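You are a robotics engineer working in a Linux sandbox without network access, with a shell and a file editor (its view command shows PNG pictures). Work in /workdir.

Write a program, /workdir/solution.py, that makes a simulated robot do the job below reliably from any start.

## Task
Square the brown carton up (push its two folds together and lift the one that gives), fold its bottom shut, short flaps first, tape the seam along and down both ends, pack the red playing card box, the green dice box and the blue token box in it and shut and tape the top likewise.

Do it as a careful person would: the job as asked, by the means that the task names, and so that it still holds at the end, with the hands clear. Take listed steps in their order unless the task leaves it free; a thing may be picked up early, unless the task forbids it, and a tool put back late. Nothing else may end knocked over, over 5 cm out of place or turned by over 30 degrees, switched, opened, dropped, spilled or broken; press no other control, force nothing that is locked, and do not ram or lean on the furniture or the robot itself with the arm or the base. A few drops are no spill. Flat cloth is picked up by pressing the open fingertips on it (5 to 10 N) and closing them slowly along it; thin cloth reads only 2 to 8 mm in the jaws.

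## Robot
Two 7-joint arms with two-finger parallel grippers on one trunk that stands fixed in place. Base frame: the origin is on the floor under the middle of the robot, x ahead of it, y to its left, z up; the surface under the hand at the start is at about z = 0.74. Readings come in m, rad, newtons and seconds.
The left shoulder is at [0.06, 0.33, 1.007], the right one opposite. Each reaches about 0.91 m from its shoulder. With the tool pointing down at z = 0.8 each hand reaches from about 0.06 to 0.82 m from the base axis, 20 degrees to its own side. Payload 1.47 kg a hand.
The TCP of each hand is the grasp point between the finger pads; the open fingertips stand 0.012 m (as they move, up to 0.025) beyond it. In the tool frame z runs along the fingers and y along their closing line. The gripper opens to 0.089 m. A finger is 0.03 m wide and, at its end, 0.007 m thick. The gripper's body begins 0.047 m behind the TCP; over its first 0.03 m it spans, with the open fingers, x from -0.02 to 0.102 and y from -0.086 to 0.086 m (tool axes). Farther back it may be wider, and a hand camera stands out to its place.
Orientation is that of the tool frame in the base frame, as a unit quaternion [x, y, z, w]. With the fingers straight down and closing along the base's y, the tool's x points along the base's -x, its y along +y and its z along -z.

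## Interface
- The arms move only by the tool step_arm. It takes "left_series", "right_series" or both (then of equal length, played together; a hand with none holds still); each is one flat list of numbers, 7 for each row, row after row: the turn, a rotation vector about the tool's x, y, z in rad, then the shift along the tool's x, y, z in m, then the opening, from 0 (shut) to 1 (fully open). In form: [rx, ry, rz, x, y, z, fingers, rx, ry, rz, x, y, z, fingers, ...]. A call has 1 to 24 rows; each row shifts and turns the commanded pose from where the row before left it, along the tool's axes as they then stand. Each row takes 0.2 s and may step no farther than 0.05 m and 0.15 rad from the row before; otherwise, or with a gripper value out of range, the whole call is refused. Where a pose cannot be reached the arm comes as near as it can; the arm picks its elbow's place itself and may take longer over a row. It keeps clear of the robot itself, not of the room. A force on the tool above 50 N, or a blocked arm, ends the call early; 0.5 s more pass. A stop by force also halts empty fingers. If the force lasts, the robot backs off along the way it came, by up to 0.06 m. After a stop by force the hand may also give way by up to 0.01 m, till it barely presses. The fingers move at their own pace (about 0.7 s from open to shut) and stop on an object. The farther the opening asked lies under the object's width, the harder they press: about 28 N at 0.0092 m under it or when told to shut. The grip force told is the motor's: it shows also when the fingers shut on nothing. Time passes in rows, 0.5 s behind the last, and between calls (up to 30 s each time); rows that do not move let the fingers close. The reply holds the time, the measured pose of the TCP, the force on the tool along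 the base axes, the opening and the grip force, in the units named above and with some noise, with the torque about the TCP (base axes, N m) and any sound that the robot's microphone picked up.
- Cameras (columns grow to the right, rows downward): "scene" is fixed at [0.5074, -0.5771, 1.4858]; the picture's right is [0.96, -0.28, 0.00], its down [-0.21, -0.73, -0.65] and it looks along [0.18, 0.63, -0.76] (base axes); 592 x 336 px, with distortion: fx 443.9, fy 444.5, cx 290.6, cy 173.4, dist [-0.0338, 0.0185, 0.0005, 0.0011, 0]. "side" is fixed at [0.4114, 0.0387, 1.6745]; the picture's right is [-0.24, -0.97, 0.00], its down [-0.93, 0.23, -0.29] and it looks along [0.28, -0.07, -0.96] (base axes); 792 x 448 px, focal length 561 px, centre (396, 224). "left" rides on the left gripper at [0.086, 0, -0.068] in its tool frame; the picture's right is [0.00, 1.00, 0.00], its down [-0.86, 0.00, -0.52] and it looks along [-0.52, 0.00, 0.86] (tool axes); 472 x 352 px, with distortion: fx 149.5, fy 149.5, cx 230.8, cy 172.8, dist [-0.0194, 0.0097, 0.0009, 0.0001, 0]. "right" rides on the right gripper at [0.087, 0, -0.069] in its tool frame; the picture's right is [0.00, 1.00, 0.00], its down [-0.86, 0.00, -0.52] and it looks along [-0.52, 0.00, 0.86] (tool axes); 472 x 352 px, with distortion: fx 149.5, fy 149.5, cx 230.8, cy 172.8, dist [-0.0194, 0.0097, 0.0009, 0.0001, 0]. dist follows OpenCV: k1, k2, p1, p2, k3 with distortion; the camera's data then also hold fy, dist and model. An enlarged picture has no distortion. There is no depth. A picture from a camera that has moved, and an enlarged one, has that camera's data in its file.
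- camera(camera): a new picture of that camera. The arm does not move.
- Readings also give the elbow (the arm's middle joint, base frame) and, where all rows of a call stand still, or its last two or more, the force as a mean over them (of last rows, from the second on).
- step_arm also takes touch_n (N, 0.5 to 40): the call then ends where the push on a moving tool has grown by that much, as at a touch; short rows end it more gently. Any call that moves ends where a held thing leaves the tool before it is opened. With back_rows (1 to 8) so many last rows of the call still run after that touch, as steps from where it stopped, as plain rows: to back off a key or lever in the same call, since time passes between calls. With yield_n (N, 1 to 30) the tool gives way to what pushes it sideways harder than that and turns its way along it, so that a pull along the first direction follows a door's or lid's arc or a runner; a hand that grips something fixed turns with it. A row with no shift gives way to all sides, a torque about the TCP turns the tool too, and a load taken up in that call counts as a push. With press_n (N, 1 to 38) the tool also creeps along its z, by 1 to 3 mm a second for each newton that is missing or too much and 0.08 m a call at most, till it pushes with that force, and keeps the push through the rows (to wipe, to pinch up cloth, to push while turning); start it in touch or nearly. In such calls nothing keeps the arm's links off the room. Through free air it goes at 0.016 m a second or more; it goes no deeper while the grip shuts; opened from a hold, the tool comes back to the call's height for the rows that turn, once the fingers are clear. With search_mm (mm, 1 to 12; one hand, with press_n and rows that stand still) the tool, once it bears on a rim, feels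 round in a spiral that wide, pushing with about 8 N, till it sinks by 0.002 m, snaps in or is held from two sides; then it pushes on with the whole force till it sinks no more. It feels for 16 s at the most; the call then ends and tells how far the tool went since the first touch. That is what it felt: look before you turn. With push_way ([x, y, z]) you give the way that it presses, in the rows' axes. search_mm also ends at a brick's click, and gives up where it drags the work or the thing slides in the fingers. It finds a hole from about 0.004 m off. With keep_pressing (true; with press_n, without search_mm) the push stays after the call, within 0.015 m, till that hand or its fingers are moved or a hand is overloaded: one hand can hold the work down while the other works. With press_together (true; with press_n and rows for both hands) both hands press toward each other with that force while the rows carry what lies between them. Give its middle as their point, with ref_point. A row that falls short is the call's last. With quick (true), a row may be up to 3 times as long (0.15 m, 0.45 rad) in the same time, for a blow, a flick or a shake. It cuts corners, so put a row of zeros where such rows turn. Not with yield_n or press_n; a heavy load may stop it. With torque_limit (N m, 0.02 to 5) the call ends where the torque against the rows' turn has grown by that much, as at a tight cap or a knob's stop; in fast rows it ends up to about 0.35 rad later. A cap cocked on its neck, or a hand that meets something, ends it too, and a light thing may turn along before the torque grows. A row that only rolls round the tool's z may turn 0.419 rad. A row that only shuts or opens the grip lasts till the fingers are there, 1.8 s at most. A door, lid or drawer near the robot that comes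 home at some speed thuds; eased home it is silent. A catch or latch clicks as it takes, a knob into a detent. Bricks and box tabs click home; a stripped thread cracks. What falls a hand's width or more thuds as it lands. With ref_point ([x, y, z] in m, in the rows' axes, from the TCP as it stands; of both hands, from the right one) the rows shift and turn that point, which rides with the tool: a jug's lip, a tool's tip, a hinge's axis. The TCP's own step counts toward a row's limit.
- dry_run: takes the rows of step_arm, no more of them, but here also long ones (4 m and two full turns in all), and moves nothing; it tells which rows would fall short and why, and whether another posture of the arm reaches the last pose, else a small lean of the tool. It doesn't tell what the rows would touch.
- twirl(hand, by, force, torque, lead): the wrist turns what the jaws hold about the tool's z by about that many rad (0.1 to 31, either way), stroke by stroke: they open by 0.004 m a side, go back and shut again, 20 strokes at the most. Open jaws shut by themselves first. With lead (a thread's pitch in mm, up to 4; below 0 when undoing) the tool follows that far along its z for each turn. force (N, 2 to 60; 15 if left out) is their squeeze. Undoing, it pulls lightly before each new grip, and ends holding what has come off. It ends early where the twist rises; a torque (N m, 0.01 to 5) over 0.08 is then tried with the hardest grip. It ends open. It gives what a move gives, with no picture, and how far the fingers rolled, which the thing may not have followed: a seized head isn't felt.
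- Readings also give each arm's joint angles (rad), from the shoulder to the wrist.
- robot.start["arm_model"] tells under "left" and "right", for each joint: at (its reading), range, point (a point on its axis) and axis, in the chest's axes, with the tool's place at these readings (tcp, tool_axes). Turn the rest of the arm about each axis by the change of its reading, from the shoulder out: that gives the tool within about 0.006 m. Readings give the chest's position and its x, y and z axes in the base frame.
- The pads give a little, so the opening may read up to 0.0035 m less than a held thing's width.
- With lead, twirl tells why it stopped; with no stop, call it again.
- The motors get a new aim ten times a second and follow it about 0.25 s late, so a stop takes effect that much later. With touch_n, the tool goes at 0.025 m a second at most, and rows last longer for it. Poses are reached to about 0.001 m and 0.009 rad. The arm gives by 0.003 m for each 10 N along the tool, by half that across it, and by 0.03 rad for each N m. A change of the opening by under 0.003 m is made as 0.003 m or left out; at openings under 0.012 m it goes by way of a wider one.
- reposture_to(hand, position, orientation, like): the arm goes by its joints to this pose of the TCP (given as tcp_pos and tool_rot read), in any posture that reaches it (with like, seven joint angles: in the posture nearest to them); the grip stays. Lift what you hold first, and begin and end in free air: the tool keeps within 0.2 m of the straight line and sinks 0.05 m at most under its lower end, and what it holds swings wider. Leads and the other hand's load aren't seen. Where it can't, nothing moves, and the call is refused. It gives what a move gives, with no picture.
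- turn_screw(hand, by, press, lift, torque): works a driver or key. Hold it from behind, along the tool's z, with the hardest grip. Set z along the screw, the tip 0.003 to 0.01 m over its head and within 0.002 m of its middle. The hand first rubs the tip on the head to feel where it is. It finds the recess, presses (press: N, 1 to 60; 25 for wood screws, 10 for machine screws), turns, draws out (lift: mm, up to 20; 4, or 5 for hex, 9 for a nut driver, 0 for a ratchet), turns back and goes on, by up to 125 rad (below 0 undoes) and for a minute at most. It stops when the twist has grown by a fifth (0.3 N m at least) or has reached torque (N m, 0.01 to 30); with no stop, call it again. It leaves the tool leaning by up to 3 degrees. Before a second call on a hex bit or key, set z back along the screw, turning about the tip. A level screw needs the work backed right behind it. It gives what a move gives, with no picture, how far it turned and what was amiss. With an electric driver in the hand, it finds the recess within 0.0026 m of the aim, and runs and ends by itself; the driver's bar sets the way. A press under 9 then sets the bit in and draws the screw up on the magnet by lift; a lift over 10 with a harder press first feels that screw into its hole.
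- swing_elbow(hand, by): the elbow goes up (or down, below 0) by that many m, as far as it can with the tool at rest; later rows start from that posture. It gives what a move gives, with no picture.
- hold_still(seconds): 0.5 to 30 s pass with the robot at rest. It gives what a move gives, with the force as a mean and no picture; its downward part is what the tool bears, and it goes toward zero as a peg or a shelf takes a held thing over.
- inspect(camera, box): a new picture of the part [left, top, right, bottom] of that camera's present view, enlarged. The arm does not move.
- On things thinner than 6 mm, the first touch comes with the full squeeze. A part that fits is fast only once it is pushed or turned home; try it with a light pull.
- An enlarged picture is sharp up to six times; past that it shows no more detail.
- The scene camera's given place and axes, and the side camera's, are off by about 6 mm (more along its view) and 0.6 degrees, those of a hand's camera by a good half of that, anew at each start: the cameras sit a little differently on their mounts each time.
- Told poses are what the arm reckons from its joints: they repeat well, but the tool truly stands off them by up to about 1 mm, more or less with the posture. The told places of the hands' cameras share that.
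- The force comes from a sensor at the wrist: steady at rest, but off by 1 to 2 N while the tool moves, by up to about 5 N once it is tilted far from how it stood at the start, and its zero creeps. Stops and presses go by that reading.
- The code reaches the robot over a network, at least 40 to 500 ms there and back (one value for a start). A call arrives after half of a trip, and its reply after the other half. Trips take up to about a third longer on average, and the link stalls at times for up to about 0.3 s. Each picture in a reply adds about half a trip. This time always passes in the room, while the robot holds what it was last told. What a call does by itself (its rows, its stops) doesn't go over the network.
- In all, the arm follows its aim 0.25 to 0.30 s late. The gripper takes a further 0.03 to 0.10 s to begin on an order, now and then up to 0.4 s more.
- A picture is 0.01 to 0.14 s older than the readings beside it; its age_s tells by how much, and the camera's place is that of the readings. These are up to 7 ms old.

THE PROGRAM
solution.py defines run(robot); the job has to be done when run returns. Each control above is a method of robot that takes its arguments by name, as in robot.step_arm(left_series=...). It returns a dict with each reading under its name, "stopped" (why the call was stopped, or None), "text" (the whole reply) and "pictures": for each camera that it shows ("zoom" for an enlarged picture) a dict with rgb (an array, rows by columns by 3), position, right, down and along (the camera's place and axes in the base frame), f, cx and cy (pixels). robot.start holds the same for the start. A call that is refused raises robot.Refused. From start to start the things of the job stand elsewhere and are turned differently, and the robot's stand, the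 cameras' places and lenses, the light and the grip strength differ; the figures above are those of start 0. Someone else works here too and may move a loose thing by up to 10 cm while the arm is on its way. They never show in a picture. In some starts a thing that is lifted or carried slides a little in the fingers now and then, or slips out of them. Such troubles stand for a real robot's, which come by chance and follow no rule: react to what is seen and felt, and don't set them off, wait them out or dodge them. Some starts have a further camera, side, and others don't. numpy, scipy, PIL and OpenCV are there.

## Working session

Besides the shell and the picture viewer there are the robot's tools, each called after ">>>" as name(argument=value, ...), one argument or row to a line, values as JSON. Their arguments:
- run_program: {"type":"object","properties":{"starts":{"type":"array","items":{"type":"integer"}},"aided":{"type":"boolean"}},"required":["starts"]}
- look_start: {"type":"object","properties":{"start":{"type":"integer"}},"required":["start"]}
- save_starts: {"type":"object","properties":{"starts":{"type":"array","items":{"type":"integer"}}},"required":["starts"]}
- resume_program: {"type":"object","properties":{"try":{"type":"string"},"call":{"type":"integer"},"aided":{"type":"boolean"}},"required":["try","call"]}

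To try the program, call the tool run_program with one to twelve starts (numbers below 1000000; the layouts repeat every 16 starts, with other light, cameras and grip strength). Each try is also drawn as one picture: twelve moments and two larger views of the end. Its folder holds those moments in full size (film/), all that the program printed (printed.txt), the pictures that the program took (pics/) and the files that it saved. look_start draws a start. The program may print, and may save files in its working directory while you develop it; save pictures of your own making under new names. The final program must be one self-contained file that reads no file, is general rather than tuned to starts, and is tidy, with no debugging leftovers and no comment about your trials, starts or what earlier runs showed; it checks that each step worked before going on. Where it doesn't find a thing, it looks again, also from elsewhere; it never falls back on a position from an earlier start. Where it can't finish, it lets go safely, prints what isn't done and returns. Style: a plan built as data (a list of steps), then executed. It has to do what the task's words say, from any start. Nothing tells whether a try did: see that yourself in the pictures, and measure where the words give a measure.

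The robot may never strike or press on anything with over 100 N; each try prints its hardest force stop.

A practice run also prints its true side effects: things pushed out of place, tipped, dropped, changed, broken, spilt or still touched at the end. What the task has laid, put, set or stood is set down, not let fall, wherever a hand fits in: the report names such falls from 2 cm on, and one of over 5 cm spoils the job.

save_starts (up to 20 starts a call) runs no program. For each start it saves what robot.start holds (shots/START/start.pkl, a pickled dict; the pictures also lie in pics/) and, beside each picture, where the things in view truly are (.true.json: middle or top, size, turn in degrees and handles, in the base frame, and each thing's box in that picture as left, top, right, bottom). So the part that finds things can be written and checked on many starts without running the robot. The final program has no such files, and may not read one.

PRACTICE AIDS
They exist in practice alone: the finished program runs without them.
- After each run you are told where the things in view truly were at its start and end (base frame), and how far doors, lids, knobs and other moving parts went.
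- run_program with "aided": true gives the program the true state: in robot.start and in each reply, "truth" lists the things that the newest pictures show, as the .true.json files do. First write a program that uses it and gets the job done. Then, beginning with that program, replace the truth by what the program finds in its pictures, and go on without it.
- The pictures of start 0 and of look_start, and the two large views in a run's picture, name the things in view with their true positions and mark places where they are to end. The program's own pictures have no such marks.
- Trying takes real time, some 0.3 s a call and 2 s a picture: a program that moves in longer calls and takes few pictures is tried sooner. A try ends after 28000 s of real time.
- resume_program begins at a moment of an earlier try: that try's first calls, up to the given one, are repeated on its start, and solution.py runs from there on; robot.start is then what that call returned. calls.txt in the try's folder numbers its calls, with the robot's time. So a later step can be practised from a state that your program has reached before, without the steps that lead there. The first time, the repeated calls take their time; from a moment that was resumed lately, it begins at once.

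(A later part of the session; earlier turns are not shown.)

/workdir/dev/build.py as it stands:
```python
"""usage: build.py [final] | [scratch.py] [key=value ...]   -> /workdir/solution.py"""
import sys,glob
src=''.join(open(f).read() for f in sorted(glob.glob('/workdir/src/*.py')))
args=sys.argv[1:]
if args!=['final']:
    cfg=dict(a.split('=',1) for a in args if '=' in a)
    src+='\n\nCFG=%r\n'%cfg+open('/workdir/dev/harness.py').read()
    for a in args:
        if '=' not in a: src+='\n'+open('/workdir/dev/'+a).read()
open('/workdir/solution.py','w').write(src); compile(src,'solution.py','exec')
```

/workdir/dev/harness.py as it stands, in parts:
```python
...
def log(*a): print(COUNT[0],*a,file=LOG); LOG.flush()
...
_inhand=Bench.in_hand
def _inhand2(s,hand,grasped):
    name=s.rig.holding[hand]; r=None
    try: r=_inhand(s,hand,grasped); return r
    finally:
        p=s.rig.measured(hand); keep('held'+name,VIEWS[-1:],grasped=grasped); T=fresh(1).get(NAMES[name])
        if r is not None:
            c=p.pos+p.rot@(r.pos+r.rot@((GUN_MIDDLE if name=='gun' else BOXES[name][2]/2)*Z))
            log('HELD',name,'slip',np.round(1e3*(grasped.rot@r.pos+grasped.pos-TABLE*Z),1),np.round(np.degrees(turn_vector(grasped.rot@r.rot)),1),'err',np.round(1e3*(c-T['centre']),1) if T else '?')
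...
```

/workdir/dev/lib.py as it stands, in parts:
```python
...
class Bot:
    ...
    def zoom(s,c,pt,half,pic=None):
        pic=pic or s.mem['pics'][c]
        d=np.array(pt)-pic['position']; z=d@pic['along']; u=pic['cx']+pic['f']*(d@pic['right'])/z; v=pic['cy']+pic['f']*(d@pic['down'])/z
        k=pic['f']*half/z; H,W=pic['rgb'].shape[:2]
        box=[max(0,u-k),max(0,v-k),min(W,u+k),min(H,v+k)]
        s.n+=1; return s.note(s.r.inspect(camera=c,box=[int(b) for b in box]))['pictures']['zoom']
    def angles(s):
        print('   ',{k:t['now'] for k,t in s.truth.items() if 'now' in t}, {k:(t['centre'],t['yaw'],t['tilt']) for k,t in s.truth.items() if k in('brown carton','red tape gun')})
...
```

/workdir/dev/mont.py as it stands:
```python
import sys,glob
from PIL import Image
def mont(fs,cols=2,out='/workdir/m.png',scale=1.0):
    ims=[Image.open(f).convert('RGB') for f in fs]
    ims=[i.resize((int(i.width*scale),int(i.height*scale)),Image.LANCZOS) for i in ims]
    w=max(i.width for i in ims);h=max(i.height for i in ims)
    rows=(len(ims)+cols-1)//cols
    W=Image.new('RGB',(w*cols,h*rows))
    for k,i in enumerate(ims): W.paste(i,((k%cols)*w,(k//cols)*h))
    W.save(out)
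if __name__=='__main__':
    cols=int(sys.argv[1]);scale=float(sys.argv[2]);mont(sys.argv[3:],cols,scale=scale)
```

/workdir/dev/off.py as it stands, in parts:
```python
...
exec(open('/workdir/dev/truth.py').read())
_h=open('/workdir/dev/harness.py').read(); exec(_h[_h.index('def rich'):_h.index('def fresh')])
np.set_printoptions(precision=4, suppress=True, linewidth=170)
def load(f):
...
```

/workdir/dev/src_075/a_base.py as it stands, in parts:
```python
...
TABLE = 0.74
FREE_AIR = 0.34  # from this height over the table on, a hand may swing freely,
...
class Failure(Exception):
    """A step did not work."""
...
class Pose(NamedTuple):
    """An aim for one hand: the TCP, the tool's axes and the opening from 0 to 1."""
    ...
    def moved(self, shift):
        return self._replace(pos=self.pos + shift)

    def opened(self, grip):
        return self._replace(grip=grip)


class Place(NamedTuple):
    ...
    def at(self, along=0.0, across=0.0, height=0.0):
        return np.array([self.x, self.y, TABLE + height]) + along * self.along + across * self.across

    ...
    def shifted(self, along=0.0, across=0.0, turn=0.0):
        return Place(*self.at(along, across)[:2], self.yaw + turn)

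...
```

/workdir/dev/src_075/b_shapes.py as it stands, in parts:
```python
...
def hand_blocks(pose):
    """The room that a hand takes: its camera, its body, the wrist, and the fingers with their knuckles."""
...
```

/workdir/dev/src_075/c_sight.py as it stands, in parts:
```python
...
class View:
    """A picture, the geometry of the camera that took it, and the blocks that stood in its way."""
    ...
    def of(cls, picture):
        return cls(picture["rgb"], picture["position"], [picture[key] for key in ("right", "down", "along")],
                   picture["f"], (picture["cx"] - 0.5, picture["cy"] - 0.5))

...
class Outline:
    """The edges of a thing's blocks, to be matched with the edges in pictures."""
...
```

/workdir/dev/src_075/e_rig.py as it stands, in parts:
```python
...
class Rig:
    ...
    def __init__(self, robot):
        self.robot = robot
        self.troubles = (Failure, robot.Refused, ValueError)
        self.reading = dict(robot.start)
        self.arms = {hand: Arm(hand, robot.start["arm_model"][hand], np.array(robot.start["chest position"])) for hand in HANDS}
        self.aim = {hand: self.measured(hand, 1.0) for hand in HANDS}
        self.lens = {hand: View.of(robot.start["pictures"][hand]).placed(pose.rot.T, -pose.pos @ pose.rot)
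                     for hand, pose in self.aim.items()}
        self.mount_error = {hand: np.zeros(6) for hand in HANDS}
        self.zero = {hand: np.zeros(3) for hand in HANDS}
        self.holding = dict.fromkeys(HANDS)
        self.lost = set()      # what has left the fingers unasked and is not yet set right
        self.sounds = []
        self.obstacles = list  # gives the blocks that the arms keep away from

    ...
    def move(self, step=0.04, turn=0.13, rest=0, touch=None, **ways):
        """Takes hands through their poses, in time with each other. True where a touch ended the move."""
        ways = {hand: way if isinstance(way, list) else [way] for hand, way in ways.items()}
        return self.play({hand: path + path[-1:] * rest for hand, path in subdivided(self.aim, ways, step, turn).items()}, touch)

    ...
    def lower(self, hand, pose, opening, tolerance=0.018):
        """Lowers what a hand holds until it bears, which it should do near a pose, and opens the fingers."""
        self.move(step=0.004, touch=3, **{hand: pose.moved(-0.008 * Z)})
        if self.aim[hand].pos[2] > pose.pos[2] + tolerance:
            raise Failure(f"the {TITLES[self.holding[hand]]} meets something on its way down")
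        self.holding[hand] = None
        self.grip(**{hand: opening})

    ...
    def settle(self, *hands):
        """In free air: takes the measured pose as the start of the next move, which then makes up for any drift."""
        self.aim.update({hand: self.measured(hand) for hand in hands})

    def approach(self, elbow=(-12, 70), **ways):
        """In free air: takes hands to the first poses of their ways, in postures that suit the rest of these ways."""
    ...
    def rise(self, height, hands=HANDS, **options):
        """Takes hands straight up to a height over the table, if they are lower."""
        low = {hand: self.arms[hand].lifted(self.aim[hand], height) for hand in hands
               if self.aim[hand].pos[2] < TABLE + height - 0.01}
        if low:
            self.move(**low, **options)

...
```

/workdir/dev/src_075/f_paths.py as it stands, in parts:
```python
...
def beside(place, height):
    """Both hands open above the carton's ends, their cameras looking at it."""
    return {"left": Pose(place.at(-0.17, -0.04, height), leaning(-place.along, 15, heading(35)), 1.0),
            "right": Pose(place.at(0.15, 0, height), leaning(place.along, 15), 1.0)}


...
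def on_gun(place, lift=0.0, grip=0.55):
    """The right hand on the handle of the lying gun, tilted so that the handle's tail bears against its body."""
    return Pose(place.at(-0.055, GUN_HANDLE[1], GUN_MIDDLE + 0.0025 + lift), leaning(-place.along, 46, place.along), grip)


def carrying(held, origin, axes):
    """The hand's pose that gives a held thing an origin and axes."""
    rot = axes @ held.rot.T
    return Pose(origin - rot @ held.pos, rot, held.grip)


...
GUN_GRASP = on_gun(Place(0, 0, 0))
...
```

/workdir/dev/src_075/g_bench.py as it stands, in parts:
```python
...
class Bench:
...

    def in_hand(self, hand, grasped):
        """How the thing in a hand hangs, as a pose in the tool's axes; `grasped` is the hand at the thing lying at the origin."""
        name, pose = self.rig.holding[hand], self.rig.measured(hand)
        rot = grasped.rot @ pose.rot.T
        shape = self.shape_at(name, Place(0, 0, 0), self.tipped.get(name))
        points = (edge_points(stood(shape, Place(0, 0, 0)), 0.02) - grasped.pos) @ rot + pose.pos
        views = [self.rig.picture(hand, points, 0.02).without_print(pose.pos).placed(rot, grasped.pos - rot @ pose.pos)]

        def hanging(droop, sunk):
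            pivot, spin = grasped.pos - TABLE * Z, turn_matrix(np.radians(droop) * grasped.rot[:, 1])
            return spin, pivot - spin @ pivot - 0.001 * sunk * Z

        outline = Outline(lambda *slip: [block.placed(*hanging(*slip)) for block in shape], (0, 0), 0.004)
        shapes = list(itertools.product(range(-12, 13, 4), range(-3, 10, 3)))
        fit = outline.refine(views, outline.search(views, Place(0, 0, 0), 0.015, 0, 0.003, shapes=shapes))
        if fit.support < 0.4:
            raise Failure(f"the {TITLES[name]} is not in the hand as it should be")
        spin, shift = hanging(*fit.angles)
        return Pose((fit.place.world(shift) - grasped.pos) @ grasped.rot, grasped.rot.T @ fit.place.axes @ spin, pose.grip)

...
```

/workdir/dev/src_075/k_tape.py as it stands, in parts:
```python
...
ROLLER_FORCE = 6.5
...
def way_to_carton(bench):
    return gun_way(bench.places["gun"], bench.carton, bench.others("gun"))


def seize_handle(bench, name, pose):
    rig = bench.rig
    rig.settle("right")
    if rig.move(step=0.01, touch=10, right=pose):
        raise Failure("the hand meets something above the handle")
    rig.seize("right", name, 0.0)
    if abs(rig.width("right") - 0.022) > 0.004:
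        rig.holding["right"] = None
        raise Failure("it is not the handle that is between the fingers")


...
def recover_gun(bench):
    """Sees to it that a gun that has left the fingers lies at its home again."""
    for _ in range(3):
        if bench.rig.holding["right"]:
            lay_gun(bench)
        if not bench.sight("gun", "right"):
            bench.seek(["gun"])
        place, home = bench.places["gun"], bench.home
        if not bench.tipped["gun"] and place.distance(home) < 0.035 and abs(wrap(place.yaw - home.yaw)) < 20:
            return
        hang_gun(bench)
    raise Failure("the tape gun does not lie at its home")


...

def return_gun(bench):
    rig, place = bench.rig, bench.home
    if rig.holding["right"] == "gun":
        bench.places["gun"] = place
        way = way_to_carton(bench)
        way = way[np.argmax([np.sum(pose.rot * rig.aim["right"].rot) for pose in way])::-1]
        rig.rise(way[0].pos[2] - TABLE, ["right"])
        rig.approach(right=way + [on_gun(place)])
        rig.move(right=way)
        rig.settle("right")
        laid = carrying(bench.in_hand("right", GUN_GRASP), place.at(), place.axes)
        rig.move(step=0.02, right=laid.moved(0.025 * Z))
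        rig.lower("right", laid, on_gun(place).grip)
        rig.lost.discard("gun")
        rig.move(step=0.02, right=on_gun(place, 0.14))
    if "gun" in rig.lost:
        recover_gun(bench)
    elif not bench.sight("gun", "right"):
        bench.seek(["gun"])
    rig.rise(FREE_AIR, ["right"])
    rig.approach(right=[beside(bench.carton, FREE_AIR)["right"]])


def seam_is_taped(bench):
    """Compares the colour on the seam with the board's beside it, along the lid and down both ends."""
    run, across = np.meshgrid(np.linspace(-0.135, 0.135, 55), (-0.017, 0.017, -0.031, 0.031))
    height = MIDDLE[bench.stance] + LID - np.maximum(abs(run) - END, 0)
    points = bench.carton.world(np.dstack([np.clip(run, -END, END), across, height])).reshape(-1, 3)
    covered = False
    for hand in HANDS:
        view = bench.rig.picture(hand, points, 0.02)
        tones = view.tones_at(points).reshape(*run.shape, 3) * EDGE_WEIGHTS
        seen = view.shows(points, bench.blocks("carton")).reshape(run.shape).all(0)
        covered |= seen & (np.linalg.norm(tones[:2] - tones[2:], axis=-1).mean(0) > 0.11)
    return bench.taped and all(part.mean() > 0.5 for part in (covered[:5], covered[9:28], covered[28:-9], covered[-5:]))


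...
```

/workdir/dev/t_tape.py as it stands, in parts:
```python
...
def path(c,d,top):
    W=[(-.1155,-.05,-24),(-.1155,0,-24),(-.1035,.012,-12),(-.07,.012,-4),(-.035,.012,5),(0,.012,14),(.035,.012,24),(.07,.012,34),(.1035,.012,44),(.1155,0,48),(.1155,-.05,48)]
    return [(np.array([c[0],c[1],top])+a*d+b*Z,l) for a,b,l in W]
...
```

View /workdir/m.png

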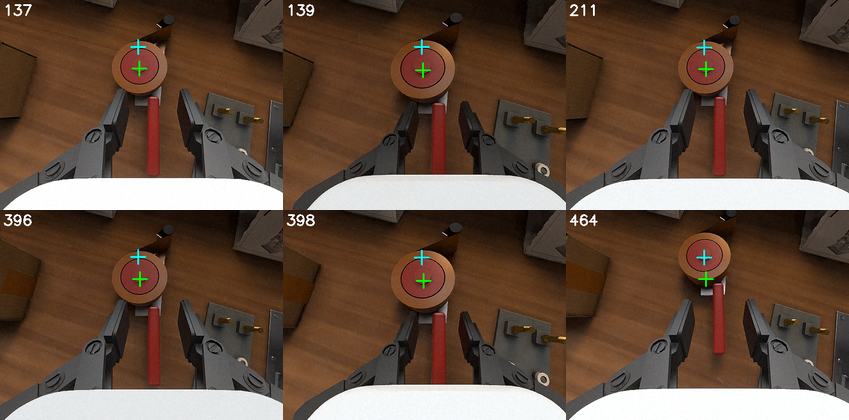

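```bash
cd /workdir/dev; python - <<'EOF'
import json,numpy as np,cv2
from mont import mont
d='/workdir/runs/075_start86/pics/'
out=[]
for n in ('151','206','409','413','455','459'):
    j=json.load(open(d+n+'_zoom.json')); im=cv2.imread(d+n+'_zoom.png'); print(n,np.round(j['position'],3),np.round(j['along'],2),j['f'],j['cx'],j['cy'])
    cv2.putText(im,n,(5,25),0,.8,(255,255,255),2)
    cv2.imwrite('/tmp/g%s.png'%n,im); out.append('/tmp/g%s.png'%n)
mont(out,3,scale=.9)
EOF
tail -32 ../runs/075_start86/calls.txt | tr '\n' ';'; echo; cat held.py; grep -n "GUN_GRASP\|GUN_HELD\|GUN_HANDLE\|GUN_MIDDLE" ../src/*.py; grep -n "def on_gun" -B2 -A50 ../src/f_paths.py
```

```text
151 [ 0.392 -0.459  0.998] [ 0.81 -0.53 -0.25] 147.8 240.8 172.8
206 [ 0.491 -0.66   0.939] [ 0.25  0.06 -0.97] 147.8 240.8 172.8
409 [ 0.417 -0.46   0.998] [ 0.82 -0.51 -0.26] 147.8 240.8 172.8
413 [ 0.469 -0.241  1.085] [ 0.02 -0.08 -1.  ] 300.7 239.6 186.5
455 [ 0.47  -0.046  1.   ] [-0.38 -0.5  -0.78] 348.4 55.5 273.1
459 [ 0.492 -0.658  0.939] [ 0.24  0.05 -0.97] 147.8 240.8 172.8
391 822.2 s step_arm;392 823.8 s step_arm;393 824.9 s step_arm;394 826.1 s step_arm;395 827.9 s step_arm;396 829.6 s step_arm;397 831.4 s step_arm;398 833.2 s step_arm;399 835.3 s step_arm;400 836.7 s step_arm;401 838.0 s step_arm;402 844.4 s step_arm;403 846.7 s step_arm;404 851.5 s step_arm;405 851.7 s inspect;406 855.2 s step_arm;407 860.9 s step_arm;408 862.0 s step_arm;409 862.3 s inspect;410 864.0 s step_arm;411 866.6 s step_arm;412 867.7 s step_arm;413 869.9 s step_arm;414 870.1 s inspect;415 873.3 s step_arm;416 877.1 s step_arm;417 879.6 s step_arm;418 879.9 s inspect;419 880.2 s inspect;420 881.0 s inspect;421 881.4 s inspect;422 883.1 s step_arm;
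"""held.py pattern [show] : re-run in_hand on saved shots"""
from off import *
import off
def rerun(f):
    d=load(f); b=d['bench']; v=d['views'][0]; name=d['tag'][4:]; b.rig.holding={v.hand:name}; b.rig.measured=lambda h:v.pose; b.rig.picture=lambda *a:v
    T=d['T'].get(NAMES[name]); p=v.pose; g=d['grasped']; mid=(GUN_MIDDLE if name=='gun' else BOXES[name][2]/2)*Z
    try: r=b.in_hand(v.hand,g)
    except Failure: return name,None,None,None
    true=g.rot@((T['centre']-p.pos)@p.rot)+g.pos-TABLE*Z-mid; est=g.rot@(r.pos+r.rot@mid)+g.pos-TABLE*Z-mid
    o=Outline(lambda:[k.placed(p.rot@r.rot,p.pos+p.rot@r.pos-TABLE*Z) for k in b.shape(name)],spacing=.004)
    return name,1e3*true,1e3*(est-true),draw(v,o,Place(0,0,0)),np.degrees(turn_vector(g.rot@r.rot))
if __name__=='__main__':
    ims=[]
    for f in [f for p in sys.argv[1:] for f in shots(p)]:
        n,t,e,im,*a=rerun(f); print(f.split('/')[-2][2:],f.split('_')[-2],n,*(['FAIL'] if t is None else ['true',np.round(t,1),'err',np.round(e,1),np.round(a[0]).astype(int)])); ims.append(im)
    mont([i for i in ims if i is not None][:4],2)
../src/b_shapes.py:19:GUN_MIDDLE = 0.029                # the gun as it lies, its nose toward +x
../src/b_shapes.py:20:GUN_HANDLE = np.array([-0.089, -0.0165, GUN_MIDDLE])
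../src/b_shapes.py:21:GUN_ROLL = np.array([0.036, 0.010, GUN_MIDDLE])
../src/b_shapes.py:22:GUN_ROLLER = np.array([0.1415, -0.0505, GUN_MIDDLE])
../src/b_shapes.py:102:    blocks = [Block(GUN_HANDLE, (0.064, 0.0102, 0.013)),
../src/d_survey.py:21:GUN_PATCHES = {False: [(*GUN_HANDLE[:2], 0.064, 0.0105), (*GUN_ROLL[:2], 0.031, 0.031)],
../src/d_survey.py:22:               True: [(-0.095, -GUN_HANDLE[1], 0.058, 0.0105), (0.037, -0.031, 0.022, 0.009)]}
../src/f_paths.py:95:    return Pose(place.at(-0.055, GUN_HANDLE[1], GUN_MIDDLE + 0.0025 + lift), leaning(-place.along, 46, place.along), grip)
../src/f_paths.py:117:GUN_GRASP = on_gun(Place(0, 0, 0))
../src/f_paths.py:118:GUN_HELD = Pose((TABLE * Z - GUN_GRASP.pos) @ GUN_GRASP.rot, GUN_GRASP.rot.T, 0.0)
../src/f_paths.py:119:GUN_POINTS = edge_points([block._replace(rings=None) for block in gun_blocks()], 0.015) @ GUN_HELD.rot.T + GUN_HELD.pos
../src/f_paths.py:127:    start, ready = on_gun(gun), taping(carton.shifted(END + 0.135, 0, -42), "upright", GUN_HELD, 0, 0, 5)
../src/f_paths.py:145:    return Pose(place.at(0.152, side * GUN_HANDLE[1], 0.004) + tail - 0.01 * rot[:, 2], rot, grip)
../src/k_tape.py:18:    return [taping(bench.carton, bench.stance, GUN_HELD, *where) for *where, _ in STRIP_START + STRIP_REST + STRIP_END]
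../src/k_tape.py:115:    held = bench.in_hand("right", GUN_GRASP)
../src/k_tape.py:180:        laid = carrying(bench.in_hand("right", GUN_GRASP), place.at(), place.axes)
91-
92-
93:def on_gun(place, lift=0.0, grip=0.55):
94-    """The right hand on the handle of the lying gun, tilted so that the handle's tail bears against its body."""
95-    return Pose(place.at(-0.055, GUN_HANDLE[1], GUN_MIDDLE + 0.0025 + lift), leaning(-place.along, 46, place.along), grip)
96-
97-
98-def carrying(held, origin, axes):
99-    """The hand's pose that gives a held thing an origin and axes."""
100-    rot = axes @ held.rot.T
101-    return Pose(origin - rot @ held.pos, rot, held.grip)
102-
103-
104-def taping(place, stance, held, along, height, lean, facing=0.0, push=0.0):
105-    """The right hand with the gun's roller at a point over the lid, the handle leaning the way it goes, to the left.
106-
107-    The pose allows for the arm's give under a push on a surface that faces up (0), right (90) or left (-90).
108-    """
109-    nose = -Z * cos(lean) + place.along * sin(lean)
110-    axes = np.column_stack([nose, np.cross(nose, place.across), -place.across])
111-    force = -push * (Z * cos(facing) + place.along * sin(facing))
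112-    swing = place.along * cos(lean - 10) + Z * sin(lean - 10)
113-    give = force * (0.0008, 0.0008, 0.0004) + 0.0012 * swing * (swing @ force)
114-    return carrying(held, place.at(along, 0, MIDDLE[stance] + LID + height) + give - axes @ GUN_ROLLER, axes)
115-
116-
117-GUN_GRASP = on_gun(Place(0, 0, 0))
118-GUN_HELD = Pose((TABLE * Z - GUN_GRASP.pos) @ GUN_GRASP.rot, GUN_GRASP.rot.T, 0.0)
119-GUN_POINTS = edge_points([block._replace(rings=None) for block in gun_blocks()], 0.015) @ GUN_HELD.rot.T + GUN_HELD.pos
120-
121-
122-def gun_way(gun, carton, around):
123-    """From the gun's place to beside the carton, as low as the blocks around allow.
124-
125-    The hand rolls half round on the way, which turns the gun nose down.
126-    """
127-    start, ready = on_gun(gun), taping(carton.shifted(END + 0.135, 0, -42), "upright", GUN_HELD, 0, 0, 5)
128-    lean = turn_vector(ready.rot @ turn_matrix(np.pi * Z) @ start.rot.T)
129-    way = []
130-    for share in np.linspace(0, 1, 9):
131-        rot = turn_matrix(share * lean) @ start.rot @ turn_matrix(-share * np.pi * Z)
132-        pose = Pose(start.pos + share * (ready.pos - start.pos), rot, 0.0)
133-        points = GUN_POINTS @ pose.rot.T + pose.pos
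134-        lift = TABLE + 0.06 - points[:, 2].min()
135-        while lift < 0.25 and min(clearance(points + lift * Z, around), hand_room(pose.moved(lift * Z), around)) < 0.03:
136-            lift += 0.02
137-        way.append(pose.moved(lift * Z))
138-    return way
139-
140-
141-def on_tail(place, side, raised_by, tilt, grip=0.0):
142-    """The hand on the tail of the gun's handle, raised by an angle about the nose; `side` is -1 for a tipped gun."""
143-    tail = turn_matrix(np.radians(raised_by) * place.across) @ (-0.277 * place.along + 0.026 * Z)
```

View /workdir/m.png

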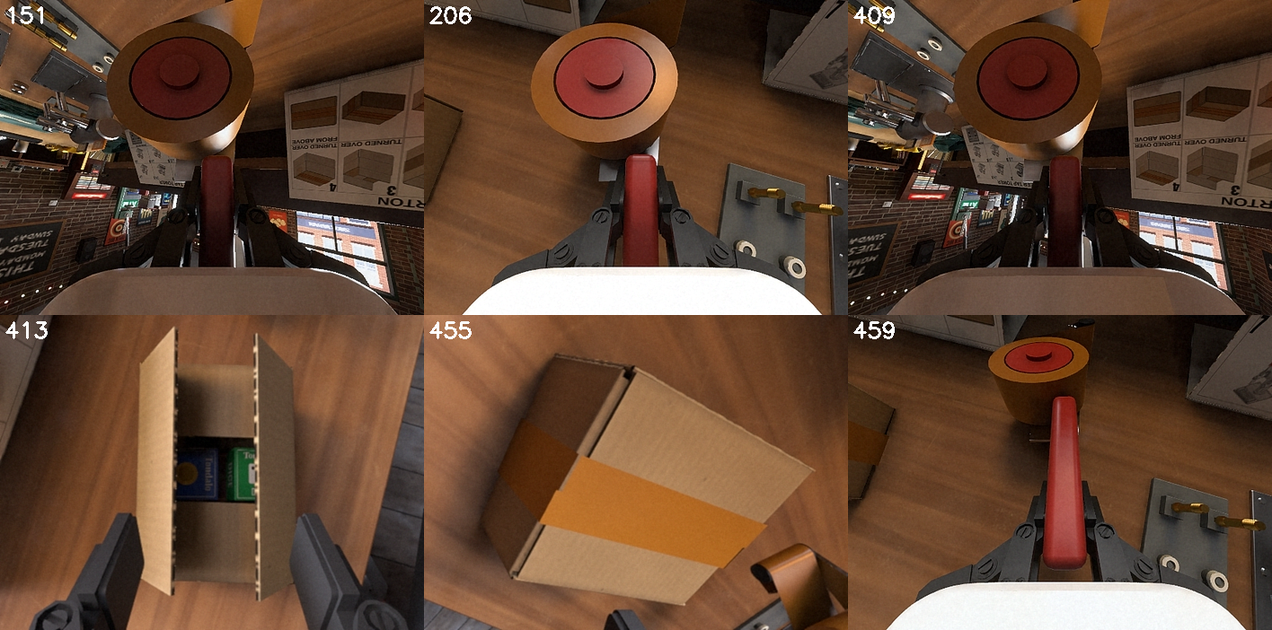

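```bash
cd /workdir/dev
cat > gunheld.py <<'EOF'
"""re-run in_hand on the gun pictures of final builds"""
from off import *
import json,glob,time
def pic(f):
    j=json.load(open(f[:-4]+'.json')); j['rgb']=cv2.imread(f)[...,::-1].copy(); return j
def cases(pattern):
    for d in sorted(glob.glob('/workdir/runs/'+pattern)):
        s=pic(d+'/pics/000_right.png'); R0=np.diag([-1.,1,-1]); M=R0.T@np.column_stack([s['right'],s['down'],s['along']])
        for f in sorted(glob.glob(d+'/pics/*zoom.png')):
            j=json.load(open(f[:-4]+'.json'))
            R=np.column_stack([j['right'],j['down'],j['along']])@M.T; p=np.array(j['position'])-R@np.array([.087,0,-.069])
            tilt=np.degrees(np.arccos(-R[2,2]))
            if j['f']<165 and int(f[-12:-9])>120 and p[1]<-.25 and tilt>33 and p[2]<1.05: yield f,Pose(p,R,0.)
def bench_for(f,pose):
    b=object.__new__(Bench); b.tipped={}; b.rig=type('R',(),{})(); b.rig.holding={'right':'gun'}; b.rig.lost=set(); b.rig.measured=lambda h:pose
    v=View.of(pic(f)); v.in_the_way=hand_blocks(pose.opened(.25))[1:]; b.rig.picture=lambda *a:v
    return b,v
if __name__=='__main__':
    last=[None]; _r=Outline.refine
    def r(s,*a,**k): last[0]=_r(s,*a,**k); return last[0]
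    Outline.refine=r
    for pat in sys.argv[1:]:
        row={}
        for f,pose in cases(pat):
            b,v=bench_for(f,pose)
            with suppress(Failure): b.in_hand('right',GUN_GRASP)
            q=last[0]; row.setdefault(f.split('/')[-3],[]).append('%s %.2f x%+.0f d%+.0f'%(f[-12:-9],q.support,1e3*q.place.x,q.angles[0]))
        for k,v in row.items(): print(k,' | '.join(v))
EOF
python gunheld.py '066*' '070*' '071*' '075*'; python - <<'EOF'
import sys; sys.path.insert(0,'/workdir/dev')
from mont import mont
d='/workdir/runs/075_start86/pics/'
mont([d+'201_zoom.png',d+'455_zoom.png',d+'150_zoom.png',d+'408_zoom.png'],4,scale=.6)
EOF
```

```text
066_start42 142 0.46 x-12 d-14 | 153 0.86 x+4 d+0 | 209 0.94 x+4 d-0 | 379 0.44 x-11 d-12 | 388 0.90 x+5 d-0 | 438 0.96 x+5 d-0
066_start45 163 0.38 x-17 d-12 | 175 0.85 x+2 d+1 | 230 0.87 x+2 d-0 | 404 0.40 x-17 d-12 | 414 0.81 x+2 d+1 | 467 0.88 x+1 d+2
066_start50 144 0.47 x-14 d-8 | 155 0.83 x-2 d-0 | 209 0.92 x-2 d-1 | 387 0.83 x-2 d+0 | 438 0.93 x-2 d-1
066_start56 140 0.52 x-13 d-10 | 152 0.87 x+0 d+0 | 209 0.95 x+5 d-2 | 388 0.39 x-14 d-12 | 398 0.91 x-0 d+0 | 451 0.91 x-1 d-0
070_start64 152 0.78 x+3 d+0 | 208 0.93 x+3 d-0 | 385 0.89 x+4 d+0 | 436 0.90 x+3 d-1
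070_start65 140 0.37 x-11 d-9 | 152 0.82 x+2 d+1 | 208 0.93 x+8 d-3 | 249 0.43 x-5 d+11 | 377 0.38 x-17 d-12 | 388 0.87 x+1 d-1 | 436 0.92 x+1 d-1
070_start67 141 0.45 x-13 d-9 | 153 0.88 x+3 d+0 | 208 0.92 x+7 d-3 | 218 0.90 x+5 d-2 | 430 0.47 x-12 d-9 | 441 0.86 x+3 d+0 | 495 0.92 x+3 d-0
070_start68 137 0.42 x-15 d-11 | 148 0.89 x+3 d+1 | 204 0.93 x+3 d+0 | 368 0.42 x-16 d-11 | 379 0.86 x+4 d+1 | 430 0.92 x+3 d-0
070_start69 140 0.43 x-16 d-12 | 151 0.90 x+4 d+1 | 205 0.96 x+4 d-0 | 376 0.40 x-9 d-12 | 387 0.91 x+3 d+1 | 441 0.94 x+4 d+0
070_start70 141 0.43 x-12 d-8 | 153 0.88 x-1 d+0 | 208 0.93 x-1 d-1 | 384 0.44 x-12 d-9 | 394 0.87 x-0 d-0 | 446 0.95 x-1 d-1
071_start71 165 0.47 x-13 d-9 | 176 0.91 x+2 d+1 | 230 0.94 x+2 d+0 | 274 0.44 x-0 d-11 | 403 0.47 x-14 d-9 | 413 0.92 x+2 d+1 | 463 0.94 x+2 d+1
071_start73 139 0.37 x-11 d-10 | 150 0.79 x+4 d-0 | 205 0.92 x+3 d-1 | 247 0.32 x+10 d+11 | 378 0.40 x-12 d-11 | 387 0.79 x+3 d-1 | 437 0.89 x+2 d-1
071_start75 141 0.37 x-17 d-12 | 153 0.91 x-6 d-0 | 210 0.94 x-5 d-1 | 376 0.41 x-14 d-8 | 386 0.88 x-5 d+0 | 439 0.93 x+4 d-2
071_start76 149 0.35 x+13 d+9 | 160 0.81 x-0 d+0 | 219 0.95 x+4 d-4 | 388 0.46 x-14 d-9 | 398 0.79 x+0 d+0 | 449 0.95 x+3 d-1
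071_start78 143 0.36 x-11 d-11 | 154 0.93 x+4 d+1 | 210 0.93 x+4 d+0 | 375 0.53 x-13 d-10 | 393 0.52 x-12 d-8 | 403 0.93 x+2 d+1
071_start79 158 0.41 x-15 d-11 | 169 0.82 x+2 d+1 | 227 0.96 x+2 d-0 | 392 0.42 x-17 d-12 | 402 0.84 x+2 d+1 | 453 0.96 x+3 d+0
075_start80 152 0.52 x-15 d-10 | 162 0.82 x+0 d+0 | 217 0.94 x+0 d-0 | 400 0.49 x-14 d-10 | 410 0.79 x+1 d+0 | 461 0.93 x+14 d-2
075_start81 140 0.45 x-16 d-12 | 152 0.87 x+2 d+1 | 205 0.93 x+2 d+0 | 370 0.41 x-16 d-13 | 381 0.85 x+1 d+0 | 431 0.91 x+1 d+1
075_start82 138 0.54 x-14 d-11 | 150 0.85 x+2 d+0 | 204 0.92 x+2 d-0 | 374 0.53 x-14 d-11 | 384 0.87 x+0 d-0 | 435 0.92 x+1 d-0
075_start83 146 0.33 x-12 d-11 | 157 0.85 x+3 d+1 | 216 0.89 x+2 d-0 | 256 0.37 x-2 d-4 | 393 0.36 x-16 d-12 | 403 0.87 x+4 d+1 | 458 0.89 x+4 d+0
075_start84 145 0.47 x-14 d-8 | 157 0.91 x-1 d+0 | 212 0.91 x+1 d-1 | 410 0.44 x-12 d-10 | 420 0.91 x-1 d+1 | 476 0.94 x-1 d-0
075_start85 150 0.42 x-13 d-12 | 161 0.88 x-1 d+0 | 219 0.91 x-1 d-1 | 389 0.53 x-15 d-10 | 400 0.88 x-2 d+1 | 453 0.94 x-1 d-0
075_start86 139 0.51 x-14 d-8 | 151 0.91 x+3 d+0 | 206 0.92 x+3 d-0 | 398 0.53 x-12 d-9 | 409 0.91 x+2 d+0 | 459 0.58 x+15 d-8
075_start87 170 0.50 x-10 d-8 | 181 0.94 x+5 d+1 | 234 0.90 x+5 d+0 | 278 0.37 x+1 d-4 | 407 0.54 x-11 d-9 | 418 0.92 x+5 d+1 | 470 0.90 x+5 d+0/workdir/dev/gunheld.py:12: RuntimeWarning: invalid value encountered in arccos
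  tilt=np.degrees(np.arccos(-R[2,2]))
```

View /workdir/m.png

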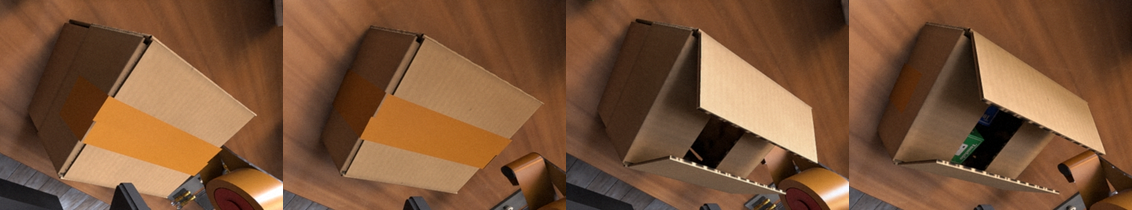

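```bash
cd /workdir; python - <<'EOF'
def sub(p,old,new):
    s=open(p).read(); assert s.count(old)==1,(p,old,s.count(old)); open(p,'w').write(s.replace(old,new))
sub('src/g_bench.py','def in_hand(self, hand, grasped):','def in_hand(self, hand, grasped, least_support=0.4):')
sub('src/g_bench.py','if fit.support < 0.4:','if fit.support < least_support:')
p='src/k_tape.py'
sub(p,'''def seize_handle(bench, name, pose):''','''def gun_in_hand(bench):
    """How the gun hangs in the fingers. None if they have slid toward the tail of its handle."""
    with suppress(Failure):
        return bench.in_hand("right", GUN_GRASP, 0.68 - 0.03 * bench.attempt)
    bench.rig.lost.add("gun")
    return None


def seize_handle(bench, name, pose):''')
sub(p,'''    """Sees to it that a gun that has left the fingers lies at its home again."""''','''    """Checks that the gun lies at its home, and brings it there if it does not."""''')
sub(p,'''    held = bench.in_hand("right", GUN_GRASP)
    push = ROLLER_FORCE
''','''    held, push = gun_in_hand(bench), ROLLER_FORCE
    if not held:
        return_gun(bench)
        raise Failure("the tape gun has slid in the fingers")
''')
s=open(p).read(); a=s.index('def return_gun(bench):'); b=s.index('def seam_is_taped')
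open(p,'w').write(s[:a]+'''def carry_gun_home(bench):
    """Takes the gun back the way it came and lays it down. One that has slid hangs lower and reaches farther ahead."""
    rig, home = bench.rig, bench.home
    bench.places["gun"] = home
    sag = 0.0 if gun_in_hand(bench) else 0.1
    way = [pose.moved(sag * Z) for pose in way_to_carton(bench)]
    way = way[np.argmax([np.sum(pose.rot * rig.aim["right"].rot) for pose in way])::-1]
    rig.rise(way[0].pos[2] - TABLE, ["right"])
    rig.approach(right=way + [on_gun(home)])
    rig.move(right=way)
    rig.settle("right")
    rig.lost.discard("gun")
    held = gun_in_hand(bench)
    laid = carrying(held, home.at(), home.axes) if held else on_gun(home.shifted(-0.05), grip=0.0)
    rig.move(step=0.012, right=laid.moved(0.025 * Z))
    rig.lower("right", laid, GUN_GRASP.grip)
    rig.move(step=0.02, right=on_gun(home, 0.14))


def return_gun(bench):
    rig = bench.rig
    if rig.holding["right"] == "gun":
        carry_gun_home(bench)
    recover_gun(bench)
    rig.rise(FREE_AIR, ["right"])
    rig.approach(right=[beside(bench.carton, FREE_AIR)["right"]])


'''+s[b:])
sub('src/e_rig.py','# what has left the fingers unasked and is not yet set right','# what has slipped in or from the fingers and is not yet set right')
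sub('dev/harness.py','def _inhand2(s,hand,grasped):','def _inhand2(s,hand,grasped,*a):')
sub('dev/harness.py','r=_inhand(s,hand,grasped);','r=_inhand(s,hand,grasped,*a);')
EOF
cat > dev/x_slid.py <<'EOF'
SLIDES=list(eval(CFG['slides']))
_sh=seize_handle
def seize_handle(bench,name,pose):
    if name=='gun' and SLIDES:
        s=SLIDES.pop(0); log('PRACTICE SLIDE',s); pose=pose.moved(-s*bench.places['gun'].along)
    _sh(bench,name,pose)
_ref=Outline.refine; LAST=[None]
def _ref2(s,*a,**k): LAST[0]=_ref(s,*a,**k); return LAST[0]
Outline.refine=_ref2
_gh=gun_in_hand
def gun_in_hand(b):
    r=_gh(b); log('GUNHELD',bool(r),'%.2f'%LAST[0].support); return r
EOF
grep -n "def approach" -A48 src/e_rig.py; for d in runs/065_*; do echo $d $(grep -o " 8@[0-9]* 9@[0-9]* 10@[0-9]*" $d/printed.txt); done; cat dev/all.sh
```

```text
134:    def approach(self, elbow=(-12, 70), **ways):
135-        """In free air: takes hands to the first poses of their ways, in postures that suit the rest of these ways."""
136-        for hand, way in ways.items():
137-            free = FREE_AIR
138-            if self.holding[hand] == "gun":
139-                free += GUN_HANG
140-                self.ease_elbow(hand, way, elbow)
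141-            arm, joints = self.arms[hand], self.joints(hand)
142-            high = arm.lifted(way[0] if len(ways) == 1 else way[0]._replace(pos=self.aim[hand].pos), free)
143-            effort = partial(arm.effort, elbow=elbow, obstacles=self.obstacles())
144-            direct, anew = (subdivided({hand: start}, {hand: lead + way}, 0.08, 0.25)[hand]
145-                            for start, lead in ((self.aim[hand], arm.way_round(self.aim[hand], way[0])), (high, [])))
146-            options = [(effort(joints, direct), ())]
147-            if options[0][0] > 2:
148-                options += [(2 + effort(start, anew) + 0.15 * np.sum((start - joints)[:6] ** 2), tuple(start))
149-                            for swivel in np.linspace(elbow[0], elbow[1] - 10, 5) for start in arm.postures(high, swivel)]
150-            cost, start = min(options)
151-            if cost == np.inf:
152-                raise Failure("a hand cannot reach its place")
153-            if start:
154-                self.rise(free, ways)
155-                self.reposture(hand, high, np.array(start))
156-        self.move(**{hand: self.arms[hand].way_round(self.aim[hand], way[0]) for hand, way in ways.items()})
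157-        self.settle(*ways)
158-
159-    def ease_elbow(self, hand, way, elbow):
160-        """In free air: swings the elbow to where the arm follows a way with most ease, the hand staying where it is."""
161-        arm, pose = self.arms[hand], self.aim[hand]
162-        path = subdivided({hand: pose}, {hand: way}, 0.08, 0.25)[hand]
163-        swung = [arm.solve(self.joints(hand), pose, swivel) for swivel in range(*elbow, 5)]
164-        best = min([self.joints(hand)] + [each for each in swung if each is not None and arm.room(each).min() > 0.12],
165-                   key=lambda each: arm.effort(each, path, elbow, self.obstacles()))
166-        if np.abs(best - self.joints(hand)).max() > 0.1:
167-            self.reposture(hand, pose, best)
168-
169-    def reposture(self, hand, pose, joints):
170-        """Goes to a pose by the joints, if need be in stages."""
171-        arm = self.arms[hand]
172-        start = self.joints(hand)
173-        for parts in (1, 2, 4):
174-            try:
175-                for share in np.arange(1, parts + 1) / parts:
176-                    like = start + share * (joints - start)
177-                    pos, rot = (pose.pos, pose.rot) if share == 1 else arm.forward(like)[:2]
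178-                    pos = np.r_[pos[:2], max(pos[2], min(pose.pos[2], self.aim[hand].pos[2]))]
179-                    stop = self.call("reposture_to", hand=hand, position=pos.tolist(), like=like.tolist(),
180-                                     orientation=Rotation.from_matrix(rot).as_quat().tolist())["stopped"]
181-                    self.settle(hand)
182-                    if stop:
runs/065_start26 8@105 9@117 10@165
runs/065_start27 8@111 9@123 10@174
runs/065_start29 8@129 9@141 10@192
runs/065_start31 8@121 9@133 10@187
runs/065_start34 8@109 9@120 10@169
runs/065_start39 8@129 9@140 10@189
export OMP_NUM_THREADS=1; cd /workdir/dev; python fake.py 0 1 2 3 4 5 6 7 $@ > /tmp/a.txt 2>&1 & python fake.py 8 9 10 11 12 13 14 15 $@ > /tmp/b.txt 2>&1; wait; cat /tmp/a.txt /tmp/b.txt | cut -c1-330
```

```bash
cd /workdir/dev; python build.py x_slid.py state=065_start39/8 slides=.03,.05,.08 stop=12
```

```text
(no output)
```

>>> resume_program(
  try="065_start39",
  call=129,
  aided=true,
)

```text
start 39: the program ran to its end; ended at 650 s after 191 calls; force stops 0; side effects: none; picture: runs/076_start39/film.png
truly, at the start (base frame, m): brown carton middle [0.555, -0.326, 0.742], turned -104.0 degrees; red playing card box middle [0.376, -0.234, 0.75], turned 163.0 degrees; brown carton inside top [0.517, -0.316, 0.813], turned -104.0 degrees; green dice box middle [0.509, -0.161, 0.758], turned 175.0 degrees; blue token box middle [0.622, -0.101, 0.756], turned -142.0 degrees; brown carton back bottom flap middle [0.441, -0.441, 0.751], turned to 0.0 degrees (shut 90.0, open 0.0); brown carton right bottom flap middle [0.438, -0.471, 0.744], turned to -0.0 degrees (shut 90.0, open 0.0); brown carton back wall middle [0.52, -0.462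, 0.751], turned to 178.0 degrees (shut 90.0, open 0.0); brown carton right wall middle [0.513, -0.491, 0.744], turned to 2.0 degrees (shut 90.0, open 0.0); brown carton left bottom flap middle [0.487, -0.278, 0.748], turned to 0.0 degrees (shut 90.0, open 0.0); red tape gun middle [0.401, -0.65, 0.769], turned 0.0 degrees; brown carton back top flap middle [0.599, -0.482, 0.751], turned to 0.0 degrees (shut 90.0, open 0.0); brown carton front bottom flap middle [0.476, -0.306, 0.742], turned to 0.0 degrees (shut 90.0, open 0.0); brown carton left wall middle [0.562, -0.297, 0.748], turned to 2.0 degrees (shut 90.0, open 0.0); brown carton front top flap middle [0.634, -0.346, 0.742], turned to 0.0 degrees (shut 90.0, open 0.0); brown carton left top flap middle [0.637, -0.316, 0.748], turned to 0.0 degrees (shut 90.0, open 0.0)
truly, at the end (base frame, m): brown carton middle [0.38, -0.298, 0.856], turned -79.0 degrees; red playing card box middle [0.381, -0.043, 0.75], turned 163.0 degrees; brown carton inside top [0.45, -0.284, 0.896], turned -79.0 degrees; green dice box middle [0.469, -0.063, 0.758], turned 175.0 degrees; blue token box middle [0.622, -0.101, 0.756], turned -142.0 degrees; brown carton right bottom flap middle [0.462, -0.348, 0.898], turned to 90.4 degrees (shut 90.0, open 0.0); brown carton right wall middle [0.47, -0.383, 0.856], turned to 90.6 degrees (shut 90.0, open 0.0); brown carton left bottom flap middle [0.438, -0.218, 0.898], turned to 90.3 degrees (shut 90.0, open 0.0); brown carton left wall middle [0.431, -0.183, 0.856], turned to 90.6 degrees (shut 90.0, open 0.0); brown carton front bottom flap middle [0.415, -0.291, 0.902], turned to 90.3 degrees (shut 90.0, open 0.0); brown carton back bottom flap middle [0.485, -0.275, 0.902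], turned to 90.4 degrees (shut 90.0, open 0.0); brown carton right top flap middle [0.47, -0.383, 0.779], turned to -0.0 degrees (shut 90.0, open 0.0); brown carton back wall middle [0.52, -0.268, 0.856], turned to 89.4 degrees (shut 90.0, open 0.0); brown carton left top flap middle [0.431, -0.183, 0.779], turned to -0.0 degrees (shut 90.0, open 0.0); brown carton front top flap middle [0.38, -0.297, 0.775], turned to 0.8 degrees (shut 90.0, open 0.0); brown carton back top flap middle [0.52, -0.268, 0.775], turned to 0.5 degrees (shut 90.0, open 0.0)
truly, parts that move: brown carton back bottom flap turns from 90 (shut) to 0 (open) degrees: 0 at the start, 0 to 90.4 on the way, 90.4 at the end; brown carton right bottom flap turns from 90 (shut) to 0 (open) degrees: -0 at the start, -0 to 166.2 on the way, 90.4 at the end; brown carton back wall turns from 90 (shut) to 0 (open) degrees: 178 at the start, 45.1 to 178 on the way, 89.4 at the end; brown carton right wall turns from 90 (shut) to 0 (open) degrees: 2 at the start, 2 to 134.9 on the way, 90.6 at the end; brown carton left bottom flap turns from 90 (shut) to 0 (open) degrees: 0 at the start, 0 to 163.2 on the way, 90.3 at the end; brown carton back top flap turns from 90 (shut) to 0 (open) degrees: 0 at the start, -0.2 to 2.2 on the way, 0.5 at the end; brown carton front bottom flap turns from 90 (shut) to 0 (open) degrees: 0 at the start, 0 to 90.4 on the way, 90.3 at the end; brown carton left wall turns from 90 (shut) to 0 (open) degrees: 2 at the start, 2 to 134.9 on the way, 90.6 at the end
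tape the bottom: the tape gun has slid in the fingers
tape the bottom: the tape gun has slid in the fingers
tape the bottom: the tape gun has slid in the fingers
8@129 9@140 10@303 11@315 12@320 t 649 real 766
```

```bash
cd /workdir; cp dev/solution_075.py solution.py; grep -E "PRACTICE|GUNHELD|SIGHT|TROUBLE|TEXT stopped|SEAM|=====" runs/076_start39/log.txt | sed 's/TEXT stopped in/STOP/; s/(right hand): the force.*//' | cut -c1-150; echo; grep -E "carry_gun_home" runs/076_start39/log.txt | grep -oE "^[0-9]+|F\[[^]]*\]" | paste - - | tr '\n' ' ' | tr -s ' \t' ' '
```

```text
129 ===== 8 take the tape gun
133 SIGHT gun True  [ 0.402 -0.652  0.076] err 0.7 -1.8 0.1
135 SIGHT gun True  [ 0.401 -0.652  0.123] err 0.3 -1.9 0.1
135 PRACTICE SLIDE 0.03
140 ===== 9 tape the bottom
145 GUNHELD False 0.54
146 GUNHELD False 0.51
151 GUNHELD False 0.53
153 t316 tape>return_gun>carry_gun_home R F[-0.6 -0.2 -3. ] w22.1/28 e17.6 sw62 q[-1.   0.3 -0.8] STOP row 7 
156 SIGHT gun True  [ 0.382 -0.655  2.496] err 0.9 -2.2 0.5
158 TROUBLE Failure('the tape gun has slid in the fingers') tape:1798
162 SIGHT gun False  [ 0.382 -0.655  2.496] err ?
167 SIGHT gun True  [ 0.382 -0.653  2.469] err 0.6 -0.4 0.5
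170 SIGHT gun True  [ 0.382 -0.655  2.511] err 0.6 -2.1 0.5
172 SIGHT gun True  [ 0.382 -0.655  2.493] err 0.7 -2.2 0.5
172 PRACTICE SLIDE 0.05
182 GUNHELD False 0.42
183 GUNHELD False 0.44
188 GUNHELD False 0.48
190 t394 tape>return_gun>carry_gun_home R F[-0.6  0.1 -2.6] w22.1/28 e24.4 sw61 q[-0.9  0.2 -0.9] STOP row 5 
193 SIGHT gun True  [ 0.401 -0.655  0.411] err 0.7 -1.4 0.4
195 TROUBLE Failure('the tape gun has slid in the fingers') tape:1798
199 SIGHT gun False  [ 0.401 -0.655  0.411] err ?
204 SIGHT gun True  [ 0.401 -0.654  0.49 ] err 0.5 0.2 0.5
207 SIGHT gun True  [ 0.401 -0.655  0.474] err 0.9 -1.3 0.5
209 SIGHT gun True  [ 0.4   -0.656  0.378] err 0.4 -1.8 0.4
209 PRACTICE SLIDE 0.08
219 GUNHELD False 0.41
220 GUNHELD False 0.39
225 GUNHELD False 0.36
227 t474 tape>return_gun>carry_gun_home R F[-0.5  0.2 -2.4] w22.1/27 e10.0 sw60 q[-1.   0.2 -0.8] STOP row 9 
230 SIGHT gun True  [ 0.428 -0.651  0.231] err 1.1 -1.0 0.2
232 TROUBLE Failure('the tape gun has slid in the fingers') tape:1798
236 SIGHT gun False  [ 0.428 -0.651  0.231] err ?
241 SIGHT gun True  [ 0.428 -0.65   0.203] err 1.2 0.5 0.2
244 SIGHT gun True  [ 0.428 -0.651  0.217] err 0.7 -1.3 0.2
246 SIGHT gun True  [ 0.428 -0.652  0.153] err 1.0 -1.8 0.2
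256 GUNHELD True 0.87
263 t551 tape>bear L F[-1.1  2.2  5.3] w16.8/1 e13.8 sw24 q[-0.3  0.3 -0.4] STOP row 3 (left hand): the held thing left the tool; the commanded pose i
303 ===== 10 put the gun back
304 GUNHELD True 0.83
308 GUNHELD True 0.91
310 t638 return_gun>carry_gun_home>lower R F[-0.4  0.1  1.1] w22.1/28 e6.7 sw57 q[-1.2  0.1 -0.6] STOP row 9 
313 SIGHT gun True  [ 0.402 -0.652  0.293] err 0.5 -1.4 0.3
315 ===== 11 look the bottom over
320 SEAM True

147 F[ 0.1 0. -4.4] 148 F[-0.1 0.2 -4.4] 149 F[ 0.1 0.5 -4. ] 150 F[ 0. 0.2 -4. ] 152 F[-0.1 0.1 -4.1] 153 F[-0.6 -0.2 -3. ] 154 F[-0.1 0.1 -0.3] 155 F[ 0.2 -0.2 0. ] 184 F[ 0.2 0.3 -4.5] 185 F[ 0. 0.2 -4.3] 186 F[-0.5 0.2 -4.5] 187 F[-0.2 0.2 -4.7] 189 F[-0.2 0. -4.2] 190 F[-0.6 0.1 -2.6] 191 F[-0.2 -0.1 -0.4] 192 F[-0.1 0. -0.4] 221 F[ 0.2 0. -3.8] 222 F[-0.3 0.3 -4.5] 223 F[-0.2 0.3 0.9] 224 F[-1.6 -0.3 1. ] 226 F[-0.3 0.1 -0.4] 227 F[-0.5 0.2 -2.4] 228 F[-0.1 0.1 -0.3] 229 F[-0.1 0.1 -0.3] 305 F[-0.2 0.5 0. ] 306 F[ 0. 0.2 -0.5] 307 F[ 0. 0.4 -0.5] 309 F[ 0. 0.1 -0.4] 310 F[-0.4 0.1 1.1] 311 F[-0.1 0.2 3.7] 312 F[-0.1 0.3 3.4] 
```

```bash
cd /workdir; python - <<'EOF'
def sub(p,old,new):
    s=open(p).read(); assert s.count(old)==1,(p,old,s.count(old)); open(p,'w').write(s.replace(old,new))
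sub('src/k_tape.py','''    rig.move(step=0.012, right=laid.moved(0.025 * Z))
''','''    rig.move(step=0.005, touch=12, right=laid.moved(0.01 * Z))  # a drooping nose touches first
''')
EOF
cd dev; python build.py x_slid.py state=065_start34/8 slides=.065,.045,.02 stop=12
```

```text
(no output)
```

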